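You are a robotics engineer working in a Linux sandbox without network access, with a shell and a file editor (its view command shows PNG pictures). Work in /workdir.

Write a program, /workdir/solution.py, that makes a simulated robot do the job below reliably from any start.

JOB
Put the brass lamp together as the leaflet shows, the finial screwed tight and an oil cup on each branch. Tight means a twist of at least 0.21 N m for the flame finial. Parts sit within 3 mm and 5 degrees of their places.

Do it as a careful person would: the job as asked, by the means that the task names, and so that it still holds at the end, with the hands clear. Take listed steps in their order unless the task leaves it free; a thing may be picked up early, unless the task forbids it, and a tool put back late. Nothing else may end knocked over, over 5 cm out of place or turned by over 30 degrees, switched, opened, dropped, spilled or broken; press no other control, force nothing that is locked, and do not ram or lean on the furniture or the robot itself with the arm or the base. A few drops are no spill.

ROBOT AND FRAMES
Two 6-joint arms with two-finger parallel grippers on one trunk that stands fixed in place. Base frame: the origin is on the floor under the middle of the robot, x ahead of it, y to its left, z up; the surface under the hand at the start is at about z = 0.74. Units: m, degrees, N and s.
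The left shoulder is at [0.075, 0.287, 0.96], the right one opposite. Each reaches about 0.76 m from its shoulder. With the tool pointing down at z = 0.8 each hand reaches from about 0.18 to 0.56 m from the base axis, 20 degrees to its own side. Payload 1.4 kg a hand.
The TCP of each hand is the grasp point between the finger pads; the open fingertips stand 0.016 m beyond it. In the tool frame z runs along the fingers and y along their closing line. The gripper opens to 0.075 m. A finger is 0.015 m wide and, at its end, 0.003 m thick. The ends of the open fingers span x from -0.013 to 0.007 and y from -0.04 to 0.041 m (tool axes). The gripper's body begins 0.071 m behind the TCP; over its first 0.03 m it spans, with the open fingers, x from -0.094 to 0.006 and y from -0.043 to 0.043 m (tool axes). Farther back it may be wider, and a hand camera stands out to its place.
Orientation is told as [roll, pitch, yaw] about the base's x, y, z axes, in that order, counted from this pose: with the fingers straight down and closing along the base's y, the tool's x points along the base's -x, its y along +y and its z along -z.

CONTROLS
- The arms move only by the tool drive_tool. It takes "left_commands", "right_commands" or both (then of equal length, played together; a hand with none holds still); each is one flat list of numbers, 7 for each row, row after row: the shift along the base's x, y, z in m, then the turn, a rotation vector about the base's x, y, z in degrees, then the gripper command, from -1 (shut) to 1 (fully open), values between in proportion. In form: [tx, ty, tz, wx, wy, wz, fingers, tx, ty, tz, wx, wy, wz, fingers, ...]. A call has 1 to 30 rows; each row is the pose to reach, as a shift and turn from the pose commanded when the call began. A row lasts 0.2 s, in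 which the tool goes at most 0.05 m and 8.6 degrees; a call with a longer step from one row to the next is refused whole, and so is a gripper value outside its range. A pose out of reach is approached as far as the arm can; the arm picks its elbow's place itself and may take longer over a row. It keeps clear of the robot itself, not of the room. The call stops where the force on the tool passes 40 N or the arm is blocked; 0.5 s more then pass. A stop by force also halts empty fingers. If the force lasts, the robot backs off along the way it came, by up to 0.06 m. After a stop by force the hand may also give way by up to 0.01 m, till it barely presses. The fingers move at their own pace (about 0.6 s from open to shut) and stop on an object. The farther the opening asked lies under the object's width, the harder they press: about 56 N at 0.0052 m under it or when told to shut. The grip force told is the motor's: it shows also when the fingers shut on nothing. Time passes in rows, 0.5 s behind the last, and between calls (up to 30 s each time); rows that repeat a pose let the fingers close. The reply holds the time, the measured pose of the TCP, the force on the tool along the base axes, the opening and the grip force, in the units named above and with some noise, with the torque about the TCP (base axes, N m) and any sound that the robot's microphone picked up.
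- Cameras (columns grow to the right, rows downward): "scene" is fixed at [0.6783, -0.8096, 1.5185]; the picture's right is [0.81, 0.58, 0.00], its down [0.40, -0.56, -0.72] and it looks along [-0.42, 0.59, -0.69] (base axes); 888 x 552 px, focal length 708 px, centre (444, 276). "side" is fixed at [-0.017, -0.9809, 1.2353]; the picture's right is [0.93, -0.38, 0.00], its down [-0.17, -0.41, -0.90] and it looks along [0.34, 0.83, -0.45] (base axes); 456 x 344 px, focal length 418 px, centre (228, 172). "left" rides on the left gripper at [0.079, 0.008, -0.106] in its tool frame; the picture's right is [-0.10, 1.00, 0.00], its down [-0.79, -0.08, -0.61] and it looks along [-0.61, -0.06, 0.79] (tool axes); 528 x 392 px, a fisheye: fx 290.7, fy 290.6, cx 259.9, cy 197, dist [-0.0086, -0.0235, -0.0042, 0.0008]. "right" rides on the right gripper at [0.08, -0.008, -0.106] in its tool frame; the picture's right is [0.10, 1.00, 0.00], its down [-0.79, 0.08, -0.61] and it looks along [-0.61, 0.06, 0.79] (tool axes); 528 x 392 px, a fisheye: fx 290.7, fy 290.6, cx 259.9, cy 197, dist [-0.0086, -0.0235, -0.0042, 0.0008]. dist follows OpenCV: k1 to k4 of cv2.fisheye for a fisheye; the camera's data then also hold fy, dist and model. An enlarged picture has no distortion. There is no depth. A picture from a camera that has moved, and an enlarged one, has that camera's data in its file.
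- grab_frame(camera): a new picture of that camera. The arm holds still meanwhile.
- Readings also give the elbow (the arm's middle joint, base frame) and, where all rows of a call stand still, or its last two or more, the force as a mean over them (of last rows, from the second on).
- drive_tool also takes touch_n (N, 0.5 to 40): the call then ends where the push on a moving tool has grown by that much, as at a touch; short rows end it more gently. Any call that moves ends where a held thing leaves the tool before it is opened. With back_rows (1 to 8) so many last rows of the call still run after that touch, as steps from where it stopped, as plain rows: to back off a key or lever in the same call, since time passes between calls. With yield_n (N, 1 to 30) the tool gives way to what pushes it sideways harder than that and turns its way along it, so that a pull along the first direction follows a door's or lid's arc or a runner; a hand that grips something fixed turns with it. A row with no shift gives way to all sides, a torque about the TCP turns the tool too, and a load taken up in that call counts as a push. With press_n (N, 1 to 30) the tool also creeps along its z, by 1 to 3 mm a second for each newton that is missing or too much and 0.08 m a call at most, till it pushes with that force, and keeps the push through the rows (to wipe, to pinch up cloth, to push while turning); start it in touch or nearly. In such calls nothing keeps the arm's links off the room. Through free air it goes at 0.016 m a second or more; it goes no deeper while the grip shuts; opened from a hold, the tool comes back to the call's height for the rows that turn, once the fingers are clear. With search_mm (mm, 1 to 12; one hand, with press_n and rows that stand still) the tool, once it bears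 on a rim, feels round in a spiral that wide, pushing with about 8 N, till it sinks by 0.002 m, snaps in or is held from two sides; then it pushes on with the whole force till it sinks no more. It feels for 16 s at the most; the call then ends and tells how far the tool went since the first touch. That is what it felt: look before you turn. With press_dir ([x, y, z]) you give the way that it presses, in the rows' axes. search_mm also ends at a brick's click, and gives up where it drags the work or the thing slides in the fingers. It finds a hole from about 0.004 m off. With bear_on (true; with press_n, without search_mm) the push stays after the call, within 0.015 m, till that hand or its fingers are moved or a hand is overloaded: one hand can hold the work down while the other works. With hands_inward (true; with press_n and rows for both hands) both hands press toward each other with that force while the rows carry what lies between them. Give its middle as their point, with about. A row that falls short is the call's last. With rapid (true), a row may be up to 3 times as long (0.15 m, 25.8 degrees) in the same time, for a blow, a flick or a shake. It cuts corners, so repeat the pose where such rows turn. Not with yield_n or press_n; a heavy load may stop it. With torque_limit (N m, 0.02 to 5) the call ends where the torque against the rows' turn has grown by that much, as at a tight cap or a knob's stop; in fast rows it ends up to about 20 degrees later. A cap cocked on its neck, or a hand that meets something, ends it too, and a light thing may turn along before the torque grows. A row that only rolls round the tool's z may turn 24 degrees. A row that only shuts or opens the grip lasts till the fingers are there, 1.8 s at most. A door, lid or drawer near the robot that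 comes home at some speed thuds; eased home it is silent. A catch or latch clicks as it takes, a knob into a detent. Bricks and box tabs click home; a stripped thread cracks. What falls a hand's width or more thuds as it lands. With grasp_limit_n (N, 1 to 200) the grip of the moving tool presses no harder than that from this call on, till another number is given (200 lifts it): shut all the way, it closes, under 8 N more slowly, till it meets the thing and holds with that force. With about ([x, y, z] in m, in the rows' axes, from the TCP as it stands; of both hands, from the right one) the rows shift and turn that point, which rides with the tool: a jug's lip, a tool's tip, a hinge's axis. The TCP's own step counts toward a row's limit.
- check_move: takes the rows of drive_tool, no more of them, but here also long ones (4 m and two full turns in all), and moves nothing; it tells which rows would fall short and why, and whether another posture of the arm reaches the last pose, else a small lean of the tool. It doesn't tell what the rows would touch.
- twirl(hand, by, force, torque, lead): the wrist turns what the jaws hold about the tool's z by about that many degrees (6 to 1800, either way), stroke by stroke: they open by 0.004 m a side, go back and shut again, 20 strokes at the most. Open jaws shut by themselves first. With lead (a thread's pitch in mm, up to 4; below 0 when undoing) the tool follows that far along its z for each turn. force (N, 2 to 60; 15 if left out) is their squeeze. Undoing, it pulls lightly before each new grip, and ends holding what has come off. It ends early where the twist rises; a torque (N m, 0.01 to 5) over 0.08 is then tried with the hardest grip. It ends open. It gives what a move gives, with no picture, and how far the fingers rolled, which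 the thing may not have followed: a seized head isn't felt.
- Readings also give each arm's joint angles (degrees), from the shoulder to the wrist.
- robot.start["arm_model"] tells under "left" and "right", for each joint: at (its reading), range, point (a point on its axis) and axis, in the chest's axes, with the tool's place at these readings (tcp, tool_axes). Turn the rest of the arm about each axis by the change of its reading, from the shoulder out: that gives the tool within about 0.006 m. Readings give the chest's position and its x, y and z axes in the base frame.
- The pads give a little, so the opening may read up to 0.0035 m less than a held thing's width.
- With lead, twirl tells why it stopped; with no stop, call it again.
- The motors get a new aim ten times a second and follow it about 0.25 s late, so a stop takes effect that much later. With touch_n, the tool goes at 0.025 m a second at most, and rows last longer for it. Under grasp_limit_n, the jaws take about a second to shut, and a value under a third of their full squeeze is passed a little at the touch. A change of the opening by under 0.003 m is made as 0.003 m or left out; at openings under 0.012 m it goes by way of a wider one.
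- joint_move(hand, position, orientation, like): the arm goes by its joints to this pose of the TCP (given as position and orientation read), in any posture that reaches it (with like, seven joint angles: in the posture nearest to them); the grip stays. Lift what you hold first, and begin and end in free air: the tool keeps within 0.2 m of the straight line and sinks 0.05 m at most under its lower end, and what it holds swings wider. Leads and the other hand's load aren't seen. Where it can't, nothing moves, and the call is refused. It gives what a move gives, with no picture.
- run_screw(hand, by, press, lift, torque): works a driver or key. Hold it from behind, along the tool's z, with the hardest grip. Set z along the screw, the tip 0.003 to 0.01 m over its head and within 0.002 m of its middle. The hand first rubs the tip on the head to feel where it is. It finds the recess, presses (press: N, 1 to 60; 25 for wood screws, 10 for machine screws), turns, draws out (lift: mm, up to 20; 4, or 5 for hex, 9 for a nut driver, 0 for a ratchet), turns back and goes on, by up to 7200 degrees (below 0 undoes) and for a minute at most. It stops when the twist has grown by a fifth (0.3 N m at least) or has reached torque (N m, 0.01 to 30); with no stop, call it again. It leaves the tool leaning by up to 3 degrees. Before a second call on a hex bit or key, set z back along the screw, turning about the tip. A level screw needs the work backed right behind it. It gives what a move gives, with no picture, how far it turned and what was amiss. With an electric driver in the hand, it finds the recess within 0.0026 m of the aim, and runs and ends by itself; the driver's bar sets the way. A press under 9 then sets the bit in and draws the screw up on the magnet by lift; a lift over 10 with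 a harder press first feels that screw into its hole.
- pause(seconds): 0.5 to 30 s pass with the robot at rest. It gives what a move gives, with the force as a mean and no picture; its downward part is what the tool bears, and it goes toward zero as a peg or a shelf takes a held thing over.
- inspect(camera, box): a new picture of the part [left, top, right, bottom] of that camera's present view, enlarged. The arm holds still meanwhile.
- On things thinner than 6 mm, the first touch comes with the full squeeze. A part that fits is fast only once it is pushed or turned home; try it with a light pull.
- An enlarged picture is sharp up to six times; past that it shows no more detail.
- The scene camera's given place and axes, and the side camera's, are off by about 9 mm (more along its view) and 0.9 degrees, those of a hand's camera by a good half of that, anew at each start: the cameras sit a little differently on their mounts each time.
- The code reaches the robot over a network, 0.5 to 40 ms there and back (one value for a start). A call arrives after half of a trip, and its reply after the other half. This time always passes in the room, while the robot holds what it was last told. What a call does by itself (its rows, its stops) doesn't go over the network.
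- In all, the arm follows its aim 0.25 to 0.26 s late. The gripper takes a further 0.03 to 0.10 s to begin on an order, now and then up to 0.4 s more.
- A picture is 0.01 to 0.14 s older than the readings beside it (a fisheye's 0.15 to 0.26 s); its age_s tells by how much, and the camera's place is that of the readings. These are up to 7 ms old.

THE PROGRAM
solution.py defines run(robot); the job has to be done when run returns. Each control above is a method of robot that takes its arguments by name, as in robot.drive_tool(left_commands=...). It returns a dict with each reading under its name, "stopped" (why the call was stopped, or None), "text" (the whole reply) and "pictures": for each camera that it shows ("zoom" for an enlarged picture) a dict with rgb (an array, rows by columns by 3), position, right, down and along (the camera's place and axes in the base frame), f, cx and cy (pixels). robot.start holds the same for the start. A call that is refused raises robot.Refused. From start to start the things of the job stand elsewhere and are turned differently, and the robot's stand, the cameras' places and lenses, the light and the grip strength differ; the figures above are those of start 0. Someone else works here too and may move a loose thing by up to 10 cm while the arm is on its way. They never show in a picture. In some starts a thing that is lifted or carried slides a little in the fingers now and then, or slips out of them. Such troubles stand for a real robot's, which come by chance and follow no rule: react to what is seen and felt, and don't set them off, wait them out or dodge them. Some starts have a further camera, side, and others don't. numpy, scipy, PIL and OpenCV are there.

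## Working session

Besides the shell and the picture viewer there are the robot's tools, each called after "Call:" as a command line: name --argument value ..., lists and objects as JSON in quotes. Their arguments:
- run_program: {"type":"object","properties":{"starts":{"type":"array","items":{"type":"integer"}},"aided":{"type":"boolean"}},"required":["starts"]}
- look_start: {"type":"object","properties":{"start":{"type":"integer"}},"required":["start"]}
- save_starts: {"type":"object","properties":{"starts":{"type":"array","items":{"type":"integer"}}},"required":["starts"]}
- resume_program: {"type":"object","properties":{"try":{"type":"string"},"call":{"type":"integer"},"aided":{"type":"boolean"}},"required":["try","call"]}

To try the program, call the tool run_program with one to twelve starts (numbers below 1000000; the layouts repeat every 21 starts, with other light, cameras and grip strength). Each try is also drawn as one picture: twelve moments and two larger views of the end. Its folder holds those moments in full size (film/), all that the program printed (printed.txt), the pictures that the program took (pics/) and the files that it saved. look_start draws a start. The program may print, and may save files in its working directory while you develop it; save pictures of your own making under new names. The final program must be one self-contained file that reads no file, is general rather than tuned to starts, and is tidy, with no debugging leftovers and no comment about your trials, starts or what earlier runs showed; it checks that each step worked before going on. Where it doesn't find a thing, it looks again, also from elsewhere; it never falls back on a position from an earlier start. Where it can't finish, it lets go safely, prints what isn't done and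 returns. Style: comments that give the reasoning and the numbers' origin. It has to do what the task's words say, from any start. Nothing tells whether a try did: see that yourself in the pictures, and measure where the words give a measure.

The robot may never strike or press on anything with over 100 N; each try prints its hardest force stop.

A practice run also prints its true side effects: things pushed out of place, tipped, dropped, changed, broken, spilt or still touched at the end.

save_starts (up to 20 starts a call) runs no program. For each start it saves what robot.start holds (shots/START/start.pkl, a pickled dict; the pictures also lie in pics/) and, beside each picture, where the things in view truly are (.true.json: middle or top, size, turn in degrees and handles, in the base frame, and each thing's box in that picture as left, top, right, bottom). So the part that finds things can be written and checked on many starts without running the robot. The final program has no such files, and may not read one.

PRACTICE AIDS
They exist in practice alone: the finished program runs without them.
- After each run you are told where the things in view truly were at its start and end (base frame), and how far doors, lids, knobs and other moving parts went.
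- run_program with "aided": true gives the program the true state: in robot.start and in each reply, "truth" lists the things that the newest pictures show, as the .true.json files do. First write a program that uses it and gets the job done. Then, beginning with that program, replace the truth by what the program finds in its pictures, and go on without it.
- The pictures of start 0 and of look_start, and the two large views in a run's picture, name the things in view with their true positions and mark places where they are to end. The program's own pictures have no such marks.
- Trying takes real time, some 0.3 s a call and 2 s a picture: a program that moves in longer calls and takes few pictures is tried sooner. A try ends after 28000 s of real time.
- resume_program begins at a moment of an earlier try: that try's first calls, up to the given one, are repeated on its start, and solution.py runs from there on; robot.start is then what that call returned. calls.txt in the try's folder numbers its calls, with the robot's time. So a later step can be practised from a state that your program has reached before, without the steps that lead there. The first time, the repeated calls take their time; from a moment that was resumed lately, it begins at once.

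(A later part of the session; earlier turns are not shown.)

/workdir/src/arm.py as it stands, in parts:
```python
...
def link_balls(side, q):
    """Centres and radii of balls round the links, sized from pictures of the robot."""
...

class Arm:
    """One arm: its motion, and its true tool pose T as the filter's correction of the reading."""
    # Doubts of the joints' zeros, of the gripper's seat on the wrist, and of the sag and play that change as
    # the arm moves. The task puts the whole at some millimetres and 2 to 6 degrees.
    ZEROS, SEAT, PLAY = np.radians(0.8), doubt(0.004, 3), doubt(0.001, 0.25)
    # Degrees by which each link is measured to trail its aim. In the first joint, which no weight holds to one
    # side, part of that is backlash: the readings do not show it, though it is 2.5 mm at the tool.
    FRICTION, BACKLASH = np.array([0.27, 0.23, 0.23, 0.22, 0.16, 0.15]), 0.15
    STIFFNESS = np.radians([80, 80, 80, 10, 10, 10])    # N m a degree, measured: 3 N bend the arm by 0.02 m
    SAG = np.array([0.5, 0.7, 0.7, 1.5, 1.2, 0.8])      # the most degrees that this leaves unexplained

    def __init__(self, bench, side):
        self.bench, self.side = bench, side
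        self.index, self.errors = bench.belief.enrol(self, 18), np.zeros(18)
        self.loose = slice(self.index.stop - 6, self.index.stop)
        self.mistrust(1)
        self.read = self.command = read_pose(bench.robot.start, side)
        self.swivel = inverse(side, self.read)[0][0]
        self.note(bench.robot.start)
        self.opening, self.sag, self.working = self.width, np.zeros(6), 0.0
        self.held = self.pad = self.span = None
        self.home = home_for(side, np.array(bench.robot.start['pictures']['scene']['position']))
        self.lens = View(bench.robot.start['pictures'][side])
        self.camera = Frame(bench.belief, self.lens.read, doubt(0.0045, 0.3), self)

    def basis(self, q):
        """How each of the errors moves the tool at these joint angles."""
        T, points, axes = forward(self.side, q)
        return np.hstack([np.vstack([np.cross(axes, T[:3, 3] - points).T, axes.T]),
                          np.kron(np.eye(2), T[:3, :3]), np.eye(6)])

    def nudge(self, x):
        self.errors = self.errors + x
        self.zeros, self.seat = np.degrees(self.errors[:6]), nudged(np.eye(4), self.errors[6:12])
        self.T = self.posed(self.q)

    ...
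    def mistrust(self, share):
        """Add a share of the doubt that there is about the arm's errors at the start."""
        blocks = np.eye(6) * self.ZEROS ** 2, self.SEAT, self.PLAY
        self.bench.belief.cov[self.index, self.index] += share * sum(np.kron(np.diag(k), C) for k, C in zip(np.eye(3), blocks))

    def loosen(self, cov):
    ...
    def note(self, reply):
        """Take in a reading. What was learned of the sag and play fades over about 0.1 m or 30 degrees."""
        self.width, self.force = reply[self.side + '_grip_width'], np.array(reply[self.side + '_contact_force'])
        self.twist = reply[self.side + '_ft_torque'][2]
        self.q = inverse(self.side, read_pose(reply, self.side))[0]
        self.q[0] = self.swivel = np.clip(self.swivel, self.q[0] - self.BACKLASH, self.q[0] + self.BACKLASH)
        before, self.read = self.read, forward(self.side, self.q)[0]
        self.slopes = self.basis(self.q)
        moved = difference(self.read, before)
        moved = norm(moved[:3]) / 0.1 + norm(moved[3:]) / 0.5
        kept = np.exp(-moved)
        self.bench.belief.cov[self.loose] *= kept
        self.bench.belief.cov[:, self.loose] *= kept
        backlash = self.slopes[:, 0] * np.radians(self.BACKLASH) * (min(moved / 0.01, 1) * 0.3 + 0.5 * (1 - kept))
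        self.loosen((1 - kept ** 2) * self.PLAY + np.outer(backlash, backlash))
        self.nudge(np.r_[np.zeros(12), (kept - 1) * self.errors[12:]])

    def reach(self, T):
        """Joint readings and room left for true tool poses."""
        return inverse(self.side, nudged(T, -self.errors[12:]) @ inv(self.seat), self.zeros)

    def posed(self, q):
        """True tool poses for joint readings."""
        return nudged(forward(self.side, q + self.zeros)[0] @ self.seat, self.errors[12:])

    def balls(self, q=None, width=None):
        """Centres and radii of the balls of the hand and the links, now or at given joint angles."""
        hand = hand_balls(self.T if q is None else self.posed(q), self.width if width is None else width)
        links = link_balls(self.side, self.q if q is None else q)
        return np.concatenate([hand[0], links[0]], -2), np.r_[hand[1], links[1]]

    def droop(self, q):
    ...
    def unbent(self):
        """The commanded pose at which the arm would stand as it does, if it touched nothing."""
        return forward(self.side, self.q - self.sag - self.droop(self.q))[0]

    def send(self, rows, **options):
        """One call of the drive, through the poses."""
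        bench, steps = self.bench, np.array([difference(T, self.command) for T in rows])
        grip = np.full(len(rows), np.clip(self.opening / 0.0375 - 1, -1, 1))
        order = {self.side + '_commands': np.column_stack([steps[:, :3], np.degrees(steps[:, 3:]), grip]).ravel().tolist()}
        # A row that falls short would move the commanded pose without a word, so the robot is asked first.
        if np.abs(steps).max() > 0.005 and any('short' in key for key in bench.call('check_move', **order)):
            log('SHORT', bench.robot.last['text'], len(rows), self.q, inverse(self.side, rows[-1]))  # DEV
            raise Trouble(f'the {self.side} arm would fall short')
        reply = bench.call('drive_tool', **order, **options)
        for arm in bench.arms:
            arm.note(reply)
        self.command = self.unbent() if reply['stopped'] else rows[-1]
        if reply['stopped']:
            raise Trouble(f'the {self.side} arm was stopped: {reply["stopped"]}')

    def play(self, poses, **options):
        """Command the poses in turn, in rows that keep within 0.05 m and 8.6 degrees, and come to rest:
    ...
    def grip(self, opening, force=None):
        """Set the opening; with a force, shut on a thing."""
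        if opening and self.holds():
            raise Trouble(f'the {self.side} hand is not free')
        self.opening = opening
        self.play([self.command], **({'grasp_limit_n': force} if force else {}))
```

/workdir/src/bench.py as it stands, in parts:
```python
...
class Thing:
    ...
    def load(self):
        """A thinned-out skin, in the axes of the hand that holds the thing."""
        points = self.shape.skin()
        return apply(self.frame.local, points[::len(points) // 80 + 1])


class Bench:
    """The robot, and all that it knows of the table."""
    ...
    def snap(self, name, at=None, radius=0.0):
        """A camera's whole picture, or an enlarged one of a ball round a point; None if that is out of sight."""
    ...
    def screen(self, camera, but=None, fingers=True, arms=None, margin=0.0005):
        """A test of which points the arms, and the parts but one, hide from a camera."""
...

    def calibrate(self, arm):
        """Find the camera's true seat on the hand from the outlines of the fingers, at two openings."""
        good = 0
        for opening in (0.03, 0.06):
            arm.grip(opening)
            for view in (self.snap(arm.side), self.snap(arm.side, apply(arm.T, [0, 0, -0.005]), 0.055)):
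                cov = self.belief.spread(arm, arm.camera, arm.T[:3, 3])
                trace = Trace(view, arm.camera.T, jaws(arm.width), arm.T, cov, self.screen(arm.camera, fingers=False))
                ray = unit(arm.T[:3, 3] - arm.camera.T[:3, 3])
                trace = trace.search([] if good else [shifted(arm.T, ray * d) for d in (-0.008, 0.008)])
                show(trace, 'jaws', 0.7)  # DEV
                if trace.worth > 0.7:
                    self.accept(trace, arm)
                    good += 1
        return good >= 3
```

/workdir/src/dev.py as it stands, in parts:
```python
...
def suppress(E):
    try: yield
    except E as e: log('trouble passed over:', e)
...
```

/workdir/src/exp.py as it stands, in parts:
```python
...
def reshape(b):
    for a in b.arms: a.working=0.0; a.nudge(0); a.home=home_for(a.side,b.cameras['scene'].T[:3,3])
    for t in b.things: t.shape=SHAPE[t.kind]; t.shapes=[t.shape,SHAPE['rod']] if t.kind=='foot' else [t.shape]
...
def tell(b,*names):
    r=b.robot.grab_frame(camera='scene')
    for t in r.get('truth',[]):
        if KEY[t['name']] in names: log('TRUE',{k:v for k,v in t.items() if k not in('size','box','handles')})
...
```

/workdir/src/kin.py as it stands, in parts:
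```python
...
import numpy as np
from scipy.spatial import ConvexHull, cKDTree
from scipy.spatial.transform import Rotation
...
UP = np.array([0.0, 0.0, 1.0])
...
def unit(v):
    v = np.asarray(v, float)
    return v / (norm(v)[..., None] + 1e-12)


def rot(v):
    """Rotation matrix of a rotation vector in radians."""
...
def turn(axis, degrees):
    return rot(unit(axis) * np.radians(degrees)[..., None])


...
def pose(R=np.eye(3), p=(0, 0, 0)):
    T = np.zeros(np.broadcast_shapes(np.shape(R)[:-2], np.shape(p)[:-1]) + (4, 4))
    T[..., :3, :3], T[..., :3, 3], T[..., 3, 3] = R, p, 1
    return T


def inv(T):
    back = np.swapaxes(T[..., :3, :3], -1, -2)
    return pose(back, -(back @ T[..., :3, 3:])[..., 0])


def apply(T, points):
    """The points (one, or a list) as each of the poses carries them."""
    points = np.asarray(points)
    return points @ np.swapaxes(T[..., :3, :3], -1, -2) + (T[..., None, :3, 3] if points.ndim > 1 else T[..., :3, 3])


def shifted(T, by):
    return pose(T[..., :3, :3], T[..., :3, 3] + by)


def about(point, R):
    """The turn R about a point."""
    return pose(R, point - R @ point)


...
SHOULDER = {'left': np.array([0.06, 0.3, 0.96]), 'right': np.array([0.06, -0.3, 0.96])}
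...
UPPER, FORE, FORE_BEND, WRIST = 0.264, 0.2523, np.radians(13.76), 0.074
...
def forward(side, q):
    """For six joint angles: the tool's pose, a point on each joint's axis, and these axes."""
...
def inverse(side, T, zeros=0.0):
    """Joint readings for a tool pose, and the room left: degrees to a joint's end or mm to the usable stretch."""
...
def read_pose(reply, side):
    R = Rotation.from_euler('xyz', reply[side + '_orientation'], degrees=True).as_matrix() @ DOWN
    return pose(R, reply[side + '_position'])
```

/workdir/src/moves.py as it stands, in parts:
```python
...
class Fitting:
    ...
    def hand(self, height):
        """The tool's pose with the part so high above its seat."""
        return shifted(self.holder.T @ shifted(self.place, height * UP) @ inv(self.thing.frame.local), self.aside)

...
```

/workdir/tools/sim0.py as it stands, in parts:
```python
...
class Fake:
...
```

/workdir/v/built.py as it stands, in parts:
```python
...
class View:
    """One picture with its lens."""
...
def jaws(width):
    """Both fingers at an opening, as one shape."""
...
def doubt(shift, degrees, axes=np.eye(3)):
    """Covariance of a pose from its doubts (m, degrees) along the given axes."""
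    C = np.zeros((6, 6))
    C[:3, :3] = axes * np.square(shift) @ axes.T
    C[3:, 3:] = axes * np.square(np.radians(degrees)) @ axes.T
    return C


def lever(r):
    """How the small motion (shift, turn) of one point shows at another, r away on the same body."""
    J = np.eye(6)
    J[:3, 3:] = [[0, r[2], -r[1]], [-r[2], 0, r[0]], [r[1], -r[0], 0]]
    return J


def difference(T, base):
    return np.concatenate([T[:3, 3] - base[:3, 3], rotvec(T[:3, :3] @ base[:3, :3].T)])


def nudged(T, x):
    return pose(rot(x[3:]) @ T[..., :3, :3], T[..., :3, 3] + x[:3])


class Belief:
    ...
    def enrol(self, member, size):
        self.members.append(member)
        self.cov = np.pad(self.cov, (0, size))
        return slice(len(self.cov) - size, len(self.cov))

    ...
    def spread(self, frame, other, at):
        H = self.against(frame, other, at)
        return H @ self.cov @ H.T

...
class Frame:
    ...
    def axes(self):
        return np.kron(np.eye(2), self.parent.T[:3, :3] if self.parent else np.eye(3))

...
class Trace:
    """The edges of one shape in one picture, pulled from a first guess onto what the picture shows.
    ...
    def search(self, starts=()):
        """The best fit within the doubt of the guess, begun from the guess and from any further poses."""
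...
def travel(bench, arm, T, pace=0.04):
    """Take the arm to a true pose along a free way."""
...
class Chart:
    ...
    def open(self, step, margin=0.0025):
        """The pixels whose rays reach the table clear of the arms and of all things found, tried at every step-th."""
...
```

```bash
cd /workdir; cp -r src v/src_031; head -12 src/kin.py; cat tools/ed; cd src; ../tools/ed <<'E'
sub('arm.py',
('''class Arm:
    """One arm: its motion, and its true tool pose T as the filter's correction of the reading."""
    # Doubts of the joints' zeros, of the gripper's seat on the wrist, and of the sag and play that change as
    # the arm moves. The task puts the whole at some millimetres and 2 to 6 degrees.
    ZEROS, SEAT, PLAY = np.radians(0.8), doubt(0.004, 3), doubt(0.001, 0.25)
''','''PLAY = doubt(0.0008, 0.2)      # what changes from move to move: twice the scatter seen in free air


def arm_errors():
    """Mean and covariance of what parts the true tool from its reading, as the hands' cameras measure it.

    Six numbers each: the joints' zeros, a shift and turn of the whole arm at its shoulder, the gripper's seat
    on the wrist, and the play. The wrist's zeros are the large ones, and the shift makes up for most of the
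    way that the fourth joint's error carries the tool."""
    mean = np.r_[np.zeros(6), 0.0006, 0, -0.0024, 0, -0.016, 0, 0.0006, -0.0002, -0.0009, np.zeros(9)]
    cov = block_diag(np.diag(np.radians([0.35, 0.35, 0.35, 3, 1.5, 2]) ** 2),
                     doubt([0.002, 0.003, 0.002], [0.12, 0.4, 0.2]), doubt(0.0007, 0.25), PLAY)
    tie = np.eye(24)
    tie[6:9, 3] = 0.231, 0, -0.042
    return mean, tie @ cov @ tie.T


def flex(q):
    """Degrees by which the links bend under their own weight, unseen by the motors; measured likewise."""
    _, lift, bend, nod, tilt, _ = np.moveaxis(np.radians(q), -1, 0)
    pitch, none = lift + bend + nod, 0 * lift
    return np.stack([none, 0.43 * np.sin(lift) + 0.45 * np.sin(lift + bend - FORE_BEND), none,
                     0.67 * np.sin(pitch), -0.58 * np.cos(pitch) * np.cos(tilt), none], -1)


class Arm:
    """One arm: its motion, and its true tool pose T as the filter's correction of the reading."""
    GIVE = 0.07     # the links bend by this share of what a load or a push takes the motors off their aim
'''),
('''        self.index, self.errors = bench.belief.enrol(self, 18), np.zeros(18)
''','''        self.index, self.errors = bench.belief.enrol(self, 24), arm_errors()[0]
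'''),
('''        return np.hstack([np.vstack([np.cross(axes, T[:3, 3] - points).T, axes.T]),
                          np.kron(np.eye(2), T[:3, :3]), np.eye(6)])
''','''        return np.hstack([np.vstack([np.cross(axes, T[:3, 3] - points).T, axes.T]),
                          lever(T[:3, 3] - SHOULDER[self.side]), np.kron(np.eye(2), T[:3, :3]), np.eye(6)])
'''),
('''        self.zeros, self.seat = np.degrees(self.errors[:6]), nudged(np.eye(4), self.errors[6:12])
''','''        zeros, base, seat, self.slack = self.errors.reshape(4, 6)
        self.zeros, self.seat = np.degrees(zeros) + self.give, nudged(np.eye(4), seat)
        self.base = shifted(about(SHOULDER[self.side], rot(base[3:])), base[:3])
'''),
('''        blocks = np.eye(6) * self.ZEROS ** 2, self.SEAT, self.PLAY
        self.bench.belief.cov[self.index, self.index] += share * sum(np.kron(np.diag(k), C) for k, C in zip(np.eye(3), blocks))
''','''        self.bench.belief.cov[self.index, self.index] += share * arm_errors()[1]
'''),
('''        self.q = inverse(self.side, read_pose(reply, self.side))[0]
        self.q[0] =''','''        self.q = inverse(self.side, read_pose(reply, self.side))[0]
        self.give = self.GIVE * np.clip(self.q - inverse(self.side, self.command)[0], -4, 4)
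        self.q[0] ='''),
('''(1 - kept ** 2) * self.PLAY''','''(1 - kept ** 2) * PLAY'''),
('''np.r_[np.zeros(12), (kept - 1) * self.errors[12:]]''','''np.r_[np.zeros(18), (kept - 1) * self.errors[18:]]'''),
('''        return inverse(self.side, nudged(T, -self.errors[12:]) @ inv(self.seat), self.zeros)
''','''        q, room = inverse(self.side, inv(self.base) @ nudged(T, -self.slack) @ inv(self.seat), self.zeros)
        return q - flex(q), room
'''),
('''        return nudged(forward(self.side, q + self.zeros)[0] @ self.seat, self.errors[12:])
''','''        return nudged(self.base @ forward(self.side, q + flex(q) + self.zeros)[0] @ self.seat, self.slack)
'''),
('''        links = link_balls(self.side, self.q if q is None else q)
        return np.concatenate([hand[0], links[0]], -2), np.r_[hand[1], links[1]]
''','''        links = link_balls(self.side, (self.q if q is None else q) + self.zeros)
        return np.concatenate([hand[0], apply(self.base, links[0])], -2), np.r_[hand[1], links[1]]
'''),
('''        for arm in bench.arms:
            arm.note(reply)
        self.command = self.unbent() if reply['stopped'] else rows[-1]
        if reply['stopped']:
            raise''','''        self.command = read_pose(reply, self.side) if reply['stopped'] else rows[-1]
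        for arm in bench.arms:
            arm.note(reply)
        if reply['stopped']:
            self.command = self.unbent()
            raise'''),
)
sub('kin.py',('from scipy.spatial import','from scipy.linalg import block_diag\nfrom scipy.spatial import'))
s=open('bench.py').read(); a=s.index('    def calibrate(self, arm):')
open('bench.py','w').write(s[:a]+'''    def calibrate(self, arm):
        """Find the camera's true seat on the hand from the outlines of the fingers, at two openings.

        Dark fingers show badly against a dark table, so the hand is rolled to other backgrounds if need be."""
        shots = []
        for roll in (0, 70, -70):
            with suppress(Trouble):
                if roll:
                    travel(self, arm, arm.home @ pose(turn(UP, roll)))
                for opening in (0.03, 0.06):
                    arm.grip(opening)
                    views = self.snap(arm.side), self.snap(arm.side, apply(arm.T, [0, 0, -0.005]), 0.055)
                    shots = [(view, jaws(arm.width)) for view in views] + shots
            fits = [self.fit_jaws(arm, shots, depth) for depth in np.linspace(-0.015, 0.015, 7)]
            quality, T, cov = max(fits, key=lambda fit: fit[0])
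            log('CALIBRATED', arm.side, roll, np.array([fit[0] * 100 for fit in fits]), difference(T, arm.T) * 1000)  # DEV
            if quality > 0.85:
                break
        J = lever(arm.camera.T[:3, 3] - T[:3, 3])
        arm.camera.put(arm.T @ inv(T) @ arm.camera.T, J @ cov @ J.T * (1 if quality > 0.8 else 25), arm)

    def fit_jaws(self, arm, shots, depth):
        """Fit the fingers in all pictures, beginning so far beyond their stated distance from the camera.

        Gives the mean quality of the four best fits, and the tool's pose and doubt if the camera is as stated."""
        camera, hidden = arm.camera.T, self.screen(arm.camera, fingers=False)
        ray, prior = unit(arm.T[:3, 3] - camera[:3, 3]), self.belief.spread(arm, arm.camera, arm.T[:3, 3])
        T, qualities = shifted(arm.T, depth * ray), [0.0] * 4
        across = np.eye(6) - 0.6 * np.outer(*[np.r_[ray, 0, 0, 0]] * 2)
        cov = across @ prior @ across
        for view, shape in shots:
            trace = Trace(view, camera, shape, T, cov, hidden).search()
            qualities.append(trace.worth)
            if trace.worth > 0.7:
                T, cov = trace.T, np.linalg.inv(np.linalg.inv(cov) + trace.A)
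        return np.sort(qualities)[-4:].mean(), T, cov
''')
E
cd ../tools; cat > tcal.py <<'E'
from sim0 import *
import glob
for d in sorted(glob.glob('/workdir/runs/03[13]_start*')+glob.glob('/workdir/runs/028_start*')):
    s=int(d.split('start')[1]); fs=[f for f in sorted(glob.glob(d+'/pics/*.png')) if int(os.path.basename(f).split('_')[0])>0][:8]
    def pic(f): j=json.load(open(f[:-3]+'json')); j['rgb']=cv2.imread(f)[:,:,::-1].copy(); return View(j)
    b=Bench(Fake(s%21)); out=d[-11:]
    for arm,F in zip(b.arms,(fs[:4],fs[4:])):
        assert arm.side in F[0]
        shots=[(pic(F[k]),jaws(w)) for k,w in ((2,.06),(3,.06),(0,.03),(1,.03))]
        t=time.time(); fits=[b.fit_jaws(arm,shots,x) for x in np.linspace(-.015,.015,7)]
        ray=unit(arm.T[:3,3]-arm.camera.T[:3,3]); q,T,cov=max(fits,key=lambda f:f[0])
        out+=' | '+' '.join('%2.0f/%5.1f'%(f[0]*100,(f[1]-arm.T)[:3,3]@ray*1000) for f in fits)+' sd %.1f'%(np.sqrt(ray@cov[:3,:3]@ray)*1000)
    print(out,'%.1fs'%(time.time()-t))
E
python3 tcal.py
```

```text
import copy
from collections import Counter
from contextlib import contextmanager, suppress
from functools import partial
from itertools import product

import cv2
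import numpy as np
from scipy.spatial import ConvexHull, cKDTree
from scipy.spatial.transform import Rotation

TABLE = 0.74                        # height of the table top, from the task
#!/bin/bash
# ed <<'E' ... : python with sub() imported, cwd /workdir/src
cd /workdir/src; (echo "import sys; sys.path.insert(0,'/workdir/tools'); from sub import sub"; cat) | python3 -
028_start73 | 98/-10.4 98/ -9.4 91/ -7.3 52/  2.1 54/  3.7 54/ 10.4 55/ 13.8 sd 0.4 | 57/-15.2 60/ -9.9 86/ -0.7 97/  1.8 99/  3.2 85/  5.5 71/ 13.4 sd 0.6 0.5s
028_start74 | 63/-13.4 72/ -8.9 95/ -0.8 99/  0.8 99/  1.2 74/ 11.0 64/ 13.1 sd 0.5 | 65/-14.3 80/-11.0 99/ -4.3 94/ -2.9 69/  5.4 68/  8.7 65/ 15.8 sd 0.5 0.8s
028_start75 | 65/-14.4 65/ -9.6 68/ -4.7 95/  5.3 98/  6.1 98/  6.8 85/ 11.4 sd 0.5 | 63/-14.6 64/-10.7 93/ -1.5 93/  0.5 84/  3.1 69/  9.6 64/ 15.1 sd 0.6 0.7s
028_start76 | 66/-14.7 97/ -5.9 98/ -5.4 94/ -4.5 68/  4.1 58/ 10.3 57/ 12.9 sd 0.4 | 58/-13.9 55/-11.1 82/ -1.9 98/  1.5 97/  2.6 72/  8.0 67/ 14.1 sd 0.6 0.7s
028_start77 | 59/-14.0 96/ -5.2 98/ -3.7 98/ -3.1 76/  1.8 60/  8.8 52/ 15.9 sd 0.5 | 69/-14.1 67/ -8.0 97/ -2.9 95/ -2.0 72/  2.8 60/ 10.0 65/ 15.0 sd 0.5 0.8s
028_start78 | 57/-14.3 54/ -9.3 93/ -0.7 96/ -0.0 95/  1.1 78/  6.4 59/ 14.4 sd 0.5 | 64/-15.3 64/ -9.9 61/ -5.5 84/  3.0 94/  6.7 98/  8.0 84/ 10.8 sd 0.5 0.6s
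028_start79 | 63/-15.0 48/ -9.5 98/ -0.2 99/  0.7 100/  1.2 80/  3.9 64/ 15.0 sd 0.4 | 59/-14.0 68/ -8.4 66/ -5.1 90/  2.2 98/  4.3 80/  6.6 70/ 12.6 sd 0.6 0.7s
028_start80 | 98/-12.1 98/-11.5 93/-10.6 74/ -3.7 48/  4.6 50/ 10.6 48/ 14.2 sd 0.4 | 66/-13.9 70/-10.3 94/ -1.1 97/  1.0 93/  2.0 70/ 10.0 67/ 14.7 sd 0.5 0.6s
028_start81 | 93/-12.1 98/-10.9 95/ -9.8 55/  0.0 50/  3.7 52/  7.6 52/ 12.5 sd 0.4 | 68/-13.6 82/ -7.3 95/ -2.7 97/ -1.3 75/  5.2 72/  8.9 66/ 13.1 sd 0.5 0.7s
028_start82 | 51/-15.2 74/ -6.8 99/ -1.8 100/ -1.2 97/ -0.1 71/  6.0 55/ 15.2 sd 0.4 | 61/-13.9 84/ -5.8 99/ -1.9 98/ -1.1 82/  2.1 63/  9.3 58/ 15.4 sd 0.5 0.6s
028_start83 | 56/-14.0 58/ -9.0 93/ -0.1 97/  0.9 97/  1.7 78/  6.9 51/ 14.1 sd 0.5 | 60/-15.3 59/ -9.3 98/ -2.2 96/ -0.5 85/  1.3 66/  9.4 56/ 13.5 sd 0.5 0.7s
028_start84 | 56/-15.6 64/ -9.5 65/ -4.6 98/  3.7 99/  5.1 96/  5.8 72/ 12.5 sd 0.5 | 78/-12.5 95/ -6.0 98/ -4.8 92/ -3.6 71/  4.1 63/  9.2 60/ 14.1 sd 0.5 0.6s
31_start102 | 78/-14.6 66/-11.0 93/ -0.7 95/  0.1 95/  1.5 84/  8.7 60/ 14.9 sd 0.4 | 94/-11.1 97/ -9.9 90/ -8.1 67/  0.5 64/  4.0 63/ 10.7 61/ 16.0 sd 0.4 0.7s
31_start104 | 60/-15.0 63/ -6.4 90/  0.7 100/  2.8 99/  3.7 96/  4.7 68/ 13.5 sd 0.5 | 57/-15.3 75/ -7.9 95/ -1.3 93/  0.4 90/  1.9 65/  8.3 61/ 15.0 sd 0.4 0.6s
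031_start85 | 69/-14.4 56/ -9.2 94/  0.4 96/  1.2 96/  1.8 80/  7.6 53/ 14.6 sd 0.5 | 82/-12.1 96/ -9.0 95/ -7.7 75/ -0.6 65/  4.0 68/ 10.0 68/ 15.3 sd 0.4 0.8s
031_start86 | 57/-14.0 56/-10.1 60/ -5.1 73/  2.0 90/  8.8 99/ 11.0 96/ 11.7 sd 0.5 | 63/-15.7 80/ -7.9 94/ -2.7 93/ -1.0 78/  3.3 70/  9.9 56/ 13.7 sd 0.5 0.7s
031_start87 | 70/-13.5 97/ -6.6 97/ -5.9 87/ -4.4 67/  3.8 54/  8.3 55/ 13.2 sd 0.5 | 52/-13.7 55/ -8.9 57/ -3.9 77/  3.5 92/  7.9 95/  9.6 86/ 11.7 sd 0.5 0.6s
031_start88 | 56/-15.2 56/ -9.5 73/ -1.0 99/  4.3 99/  5.1 97/  5.9 71/ 12.5 sd 0.5 | 59/-13.7 60/-11.0 58/ -5.4 59/  0.7 94/  9.4 97/ 11.0 96/ 12.2 sd 0.6 0.6s
031_start89 | 62/-15.4 79/ -8.0 99/ -0.8 99/  0.3 100/  0.8 84/  7.0 70/ 14.6 sd 0.5 | 62/-14.0 62/ -8.3 94/  0.3 100/  1.6 93/  3.1 81/  7.3 69/ 16.0 sd 0.5 0.6s
031_start90 | 46/-15.0 80/ -6.4 89/ -0.9 92/  0.3 89/  1.1 63/ 10.0 53/ 15.0 sd 0.5 | 75/-10.2 86/ -5.5 96/ -3.0 96/ -1.5 83/  2.8 71/  7.7 55/ 14.5 sd 0.4 0.6s
031_start91 | 62/-15.5 62/ -9.6 94/ -1.3 96/ -0.2 93/  1.2 73/  8.1 57/ 13.9 sd 0.4 | 85/-16.8 69/ -9.4 60/ -5.0 62/ -0.8 65/  5.1 63/  8.8 57/ 14.8 sd 0.5 1.0s
031_start92 | 57/-15.0 62/ -9.1 44/ -2.8 69/  3.1 95/  8.5 100/ 10.1 99/ 11.2 sd 0.5 | 81/-13.8 96/ -9.1 96/ -7.4 78/ -2.0 69/  5.5 64/ 11.2 65/ 15.4 sd 0.5 0.8s
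031_start93 | 70/-15.1 67/ -7.8 86/ -0.8 99/  2.0 99/  2.9 75/  6.4 71/ 11.9 sd 0.5 | 93/-16.1 71/-10.1 54/ -3.6 56/  0.5 64/  4.8 64/ 10.0 61/ 15.0 sd 0.6 1.0s
031_start99 | 59/-14.6 60/ -9.1 80/ -2.0 98/  2.8 100/  3.6 97/  4.7 62/ 13.7 sd 0.4 | 69/-15.6 68/ -8.8 65/ -4.5 91/  4.2 97/  6.3 92/  7.7 79/ 12.7 sd 0.5 0.8s
/033_start0 | 68/-13.3 49/-10.1 97/ -2.0 98/ -1.0 80/  2.2 68/ 10.0 62/ 15.0 sd 0.5 | 58/-14.8 54/ -8.7 74/ -2.0 89/  3.9 96/  5.6 98/  7.2 72/ 14.3 sd 0.5 0.6s
33_start104 | 62/-15.0 43/ -9.5 86/  0.3 100/  2.8 99/  3.6 93/  5.1 69/ 13.2 sd 0.5 | 58/-15.3 72/ -7.5 93/ -1.4 95/  0.3 89/  1.7 69/  8.7 65/ 15.0 sd 0.5 0.7s
033_start12 | 66/-13.1 75/ -6.8 94/ -0.9 96/  0.3 94/  1.4 67/  5.9 52/ 14.0 sd 0.4 | 61/-14.3 54/-10.2 62/ -3.4 91/  3.8 97/  5.7 82/  8.8 69/ 13.4 sd 0.6 0.7s
033_start88 | 53/-15.4 55/ -9.2 76/ -0.4 95/  3.9 100/  5.1 98/  5.8 65/ 15.0 sd 0.5 | 55/-15.1 56/ -9.0 60/ -5.3 62/  0.9 94/  9.5 95/ 10.8 95/ 12.0 sd 0.6 0.5s
033_start93 | 70/-14.0 64/ -9.6 87/ -0.2 99/  1.9 99/  2.9 93/  4.2 71/ 12.8 sd 0.5 | 92/-15.9 74/-11.0 64/ -6.0 62/ -1.0 61/  5.0 50/ 10.0 60/ 15.0 sd 0.6 1.1s
```

```bash
cd /workdir; tools/ed <<'E'
sub('bench.py',
('''            fits = [self.fit_jaws(arm, shots, depth) for depth in np.linspace(-0.015, 0.015, 7)]
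            quality, T, cov = max(fits, key=lambda fit: fit[0])
            log('CALIBRATED', arm.side, roll, np.array([fit[0] * 100 for fit in fits]), difference(T, arm.T) * 1000)  # DEV
''','''            # The camera is off most along its view, by up to 0.02 m, which the outlines' size has to tell.
            starts = shifted(arm.T, np.outer(np.linspace(-0.024, 0.024, 11), unit((arm.T - arm.camera.T)[:3, 3])))
            quality, T, cov = max((self.fit_jaws(arm, shots, start) for start in starts), key=lambda fit: fit[0])
            for _ in range(4):
                quality, T, cov = self.fit_jaws(arm, shots, T)
            log('CALIBRATED', arm.side, roll, quality, difference(T, arm.T) * 1000)  # DEV
'''),
('''    def fit_jaws(self, arm, shots, depth):
        """Fit the fingers in all pictures, beginning so far beyond their stated distance from the camera.

        Gives the mean quality of the four best fits, and the tool's pose and doubt if the camera is as stated."""
        camera, hidden = arm.camera.T, self.screen(arm.camera, fingers=False)
        ray, prior = unit(arm.T[:3, 3] - camera[:3, 3]), self.belief.spread(arm, arm.camera, arm.T[:3, 3])
        T, qualities = shifted(arm.T, depth * ray), [0.0] * 4
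        across = np.eye(6) - 0.6 * np.outer(*[np.r_[ray, 0, 0, 0]] * 2)
        cov = across @ prior @ across
        for view, shape in shots:
            trace = Trace(view, camera, shape, T, cov, hidden).search()
            qualities.append(trace.worth)
            if trace.worth > 0.7:
''','''    def fit_jaws(self, arm, shots, T):
        """Fit the fingers in one picture after another, from a guess of the tool's pose.

        Gives the mean quality of the four best fits, and the tool's pose and doubt if the camera is as stated."""
        cov, qualities = self.belief.spread(arm, arm.camera, arm.T[:3, 3]), [0.0] * 4
        for view, shape in shots:
            trace = Trace(view, arm.camera.T, shape, T, cov, self.screen(arm.camera, fingers=False)).search()
            qualities.append(trace.worth)
            if trace.worth > 0.7:
'''))
E
cd tools; python3 - <<'E'
s=open('tcal.py').read()
a=s.index("        t=time.time()"); b=s.index("    print(out")
s=s[:a]+'''        t=time.time(); ray=unit(arm.T[:3,3]-arm.camera.T[:3,3]); fits=[b.fit_jaws(arm,shots,shifted(arm.T,x*ray)) for x in np.linspace(-.024,.024,11)]
        fits.sort(key=lambda f:-f[0]); out+=' | '
        for q,T,cov in fits[:2]:
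            out+=' %2.0f/%5.1f'%(q*100,(T-arm.T)[:3,3]@ray*1000)
            for _ in range(4): q,T,cov=b.fit_jaws(arm,shots,T)
            out+='>%2.0f/%5.1f'%(q*100,(T-arm.T)[:3,3]@ray*1000)
        out+=' sd %.1f rot %s'%(np.sqrt(ray@cov[:3,:3]@ray)*1000,np.degrees(difference(T,arm.T)[3:]))
'''+s[b:]
open('tcal.py','w').write(s)
E
python3 tcal.py
```

```text
028_start73 |  99/ -9.6>99/ -9.5 99/ -9.6>98/ -9.5 sd 0.4 rot [-0.5 -0.5  0. ] |  98/  2.6>98/  2.6 98/  2.4>97/  2.6 sd 0.6 rot [ 0.1  0.2 -0. ] 1.2s
028_start74 |  100/  0.6>99/  0.9 99/  0.9>100/  0.7 sd 0.5 rot [0.  0.2 0.1] |  99/ -3.7>97/ -3.6 98/ -4.3>97/ -3.6 sd 0.4 rot [-0.3 -0.1 -0. ] 1.5s
028_start75 |  98/  5.7>96/  6.1 97/  6.1>97/  6.3 sd 0.4 rot [-0.3 -0.3 -0. ] |  94/  1.0>94/  0.7 94/  0.8>94/  0.6 sd 0.6 rot [-0.   0.   0.5] 1.4s
028_start76 |  98/ -5.4>99/ -5.8 98/ -5.7>99/ -5.8 sd 0.4 rot [-0.8  0.4 -0.1] |  98/  2.5>98/  1.9 97/  1.6>98/  1.9 sd 0.6 rot [0.2 0.3 0.1] 1.1s
028_start77 |  99/ -3.7>98/ -3.5 99/ -3.5>97/ -3.6 sd 0.4 rot [-0.1  0.1 -0.4] |  96/ -3.2>96/ -2.5 96/ -2.9>96/ -2.5 sd 0.6 rot [-0.5  0.1 -0. ] 1.3s
028_start78 |  97/ -0.3>96/  0.5 97/ -0.1>97/  0.5 sd 0.5 rot [-0.2  0.8 -0.5] |  97/  7.9>96/  7.7 97/  7.8>97/  7.5 sd 0.5 rot [ 0.1  0.5 -0.2] 1.2s
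028_start79 |  100/  0.2>100/  0.7 100/  0.5>100/  0.7 sd 0.4 rot [-0.1  0.3 -0.3] |  99/  4.0>98/  4.3 97/  4.3>98/  4.3 sd 0.6 rot [ 0.3  0.5 -0.6] 1.3s
028_start80 |  98/-11.5>98/-11.7 98/-11.6>98/-11.6 sd 0.4 rot [-0.2  0.2  0.1] |  97/  0.9>99/  1.0 96/  1.0>98/  1.0 sd 0.5 rot [ 0.3  0.5 -0. ] 1.4s
028_start81 |  99/-10.5>99/-10.8 98/-10.8>98/-10.8 sd 0.4 rot [-0.1  0.2 -0.5] |  98/ -1.8>97/ -1.5 98/ -1.6>97/ -1.4 sd 0.5 rot [ 0.5 -0.3 -0.2] 1.4s
028_start82 |  100/ -1.3>100/ -1.5 100/ -1.2>100/ -1.5 sd 0.4 rot [ 0.   0.3 -0.6] |  99/ -1.5>99/ -1.1 99/ -1.5>99/ -1.1 sd 0.5 rot [ 0.  -0.3  0.5] 1.3s
028_start83 |  98/  1.4>97/  1.3 98/  1.3>97/  1.3 sd 0.5 rot [0.  0.2 0. ] |  98/ -1.1>98/ -0.8 97/ -2.4>97/ -0.8 sd 0.6 rot [-0.2 -0.3  0.3] 1.5s
028_start84 |  99/  5.1>100/  5.0 98/  4.8>100/  5.0 sd 0.5 rot [-0.7  0.6 -0.5] |  98/ -4.9>97/ -4.9 97/ -4.2>97/ -4.9 sd 0.5 rot [ 0.2 -0.2  0.5] 1.1s
31_start102 |  96/  0.1>97/  0.3 96/  0.2>96/  0.3 sd 0.4 rot [-0.7 -0.3 -0.7] |  97/ -9.6>97/ -9.6 97/-10.0>97/ -9.6 sd 0.5 rot [ 0.2  0.4 -0.6] 1.4s
31_start104 |  99/  3.2>98/  3.5 99/  2.8>98/  3.5 sd 0.4 rot [-0.4  0.3 -0.2] |  95/  0.6>97/  0.4 95/ -1.2>97/  0.5 sd 0.5 rot [-0.3  0.1  0.4] 1.2s
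031_start85 |  97/  1.2>97/  1.3 97/  1.0>97/  1.4 sd 0.4 rot [-0.4  0.3 -0.2] |  96/ -8.5>95/ -8.7 96/ -8.8>97/ -8.6 sd 0.5 rot [ 0.1 -0.4  0.5] 1.5s
031_start86 |  100/ 11.1>99/ 11.1 99/ 11.0>99/ 11.1 sd 0.5 rot [ 0.   0.  -0.5] |  96/ -1.8>95/ -1.5 95/ -2.3>95/ -1.5 sd 0.5 rot [ 0.7 -0.  -0.2] 1.3s
031_start87 |  99/ -6.0>100/ -6.0 99/ -6.1>100/ -6.0 sd 0.4 rot [-0.7  0.6  0.2] |  96/  9.6>95/  9.6 94/  9.8>95/  9.6 sd 0.6 rot [-0.2 -0.1  0.2] 1.1s
031_start88 |  100/  5.0>99/  5.1 100/  5.1>99/  5.1 sd 0.5 rot [ 0.1 -0.2 -0.3] |  97/ 11.5>97/ 11.4 97/ 11.8>97/ 11.4 sd 0.6 rot [ 0.4 -0.1 -0.1] 1.1s
031_start89 |  100/  0.7>99/  0.3 100/  0.7>98/  0.4 sd 0.5 rot [-0.6  0.2 -0.5] |  100/  1.8>98/  2.0 99/  2.0>99/  1.9 sd 0.5 rot [0.5 0.3 0.3] 1.2s
031_start90 |  92/  0.3>94/  0.1 92/  0.1>94/  0.1 sd 0.5 rot [-0.4  0.6 -0.1] |  98/ -2.2>98/ -2.0 98/ -2.5>99/ -2.3 sd 0.4 rot [-0.  -0.1  0.1] 1.4s
031_start91 |  97/ -0.2>96/  0.0 96/ -0.2>96/  0.0 sd 0.4 rot [-0.6  0.2 -0.5] |  96/-19.8>97/-19.3 95/-19.5>97/-19.2 sd 0.4 rot [0.5 0.3 0. ] 1.6s
031_start92 |  100/ 10.3>99/ 10.2 99/  9.7>99/ 10.2 sd 0.5 rot [-0.   0.6 -0.6] |  96/ -8.8>96/ -8.1 95/ -8.2>96/ -8.1 sd 0.5 rot [ 0.   0.8 -0.2] 1.6s
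031_start93 |  100/  2.3>100/  2.6 100/  2.7>100/  2.6 sd 0.4 rot [-0.2  0.3 -0.6] |  97/-16.3>99/-16.5 91/-16.9>99/-16.5 sd 0.4 rot [ 1.   0.5 -0.1] 1.8s
031_start99 |  100/  3.4>100/  3.7 100/  3.4>100/  3.7 sd 0.4 rot [ 0.5  0.5 -0.5] |  97/  6.6>96/  6.7 96/  5.6>96/  6.7 sd 0.6 rot [ 0.  -0.4  0.6] 1.3s
/033_start0 |  98/ -1.6>97/ -1.7 98/ -1.3>97/ -1.8 sd 0.5 rot [-0.6  0.  -0.6] |  98/  6.6>99/  6.5 97/  6.9>98/  6.5 sd 0.6 rot [ 0.3 -0.2  0.2] 1.5s
33_start104 |  99/  3.2>98/  3.6 99/  2.7>98/  3.5 sd 0.4 rot [-0.4  0.3 -0.2] |  96/ -0.3>97/  0.4 95/  0.1>97/  0.4 sd 0.5 rot [-0.3  0.1  0.4] 1.2s
033_start12 |  98/  0.4>97/  0.3 98/  0.4>97/  0.3 sd 0.5 rot [ 0.3 -0.4 -0.3] |  98/  5.7>96/  6.2 97/  6.3>96/  6.1 sd 0.6 rot [ 0.6 -0.5 -0.1] 1.3s
033_start88 |  100/  5.2>100/  5.2 100/  5.0>100/  5.2 sd 0.5 rot [ 0.1 -0.1 -0.2] |  96/ 11.6>95/ 11.2 96/ 10.9>96/ 11.2 sd 0.6 rot [ 0.4 -0.2 -0.2] 1.3s
033_start93 |  100/  2.3>100/  2.6 100/  2.3>100/  2.6 sd 0.4 rot [-0.2  0.3 -0.6] |  95/-16.5>96/-16.5 93/-16.0>97/-16.4 sd 0.4 rot [ 1.   0.5 -0.1] 1.9s
```

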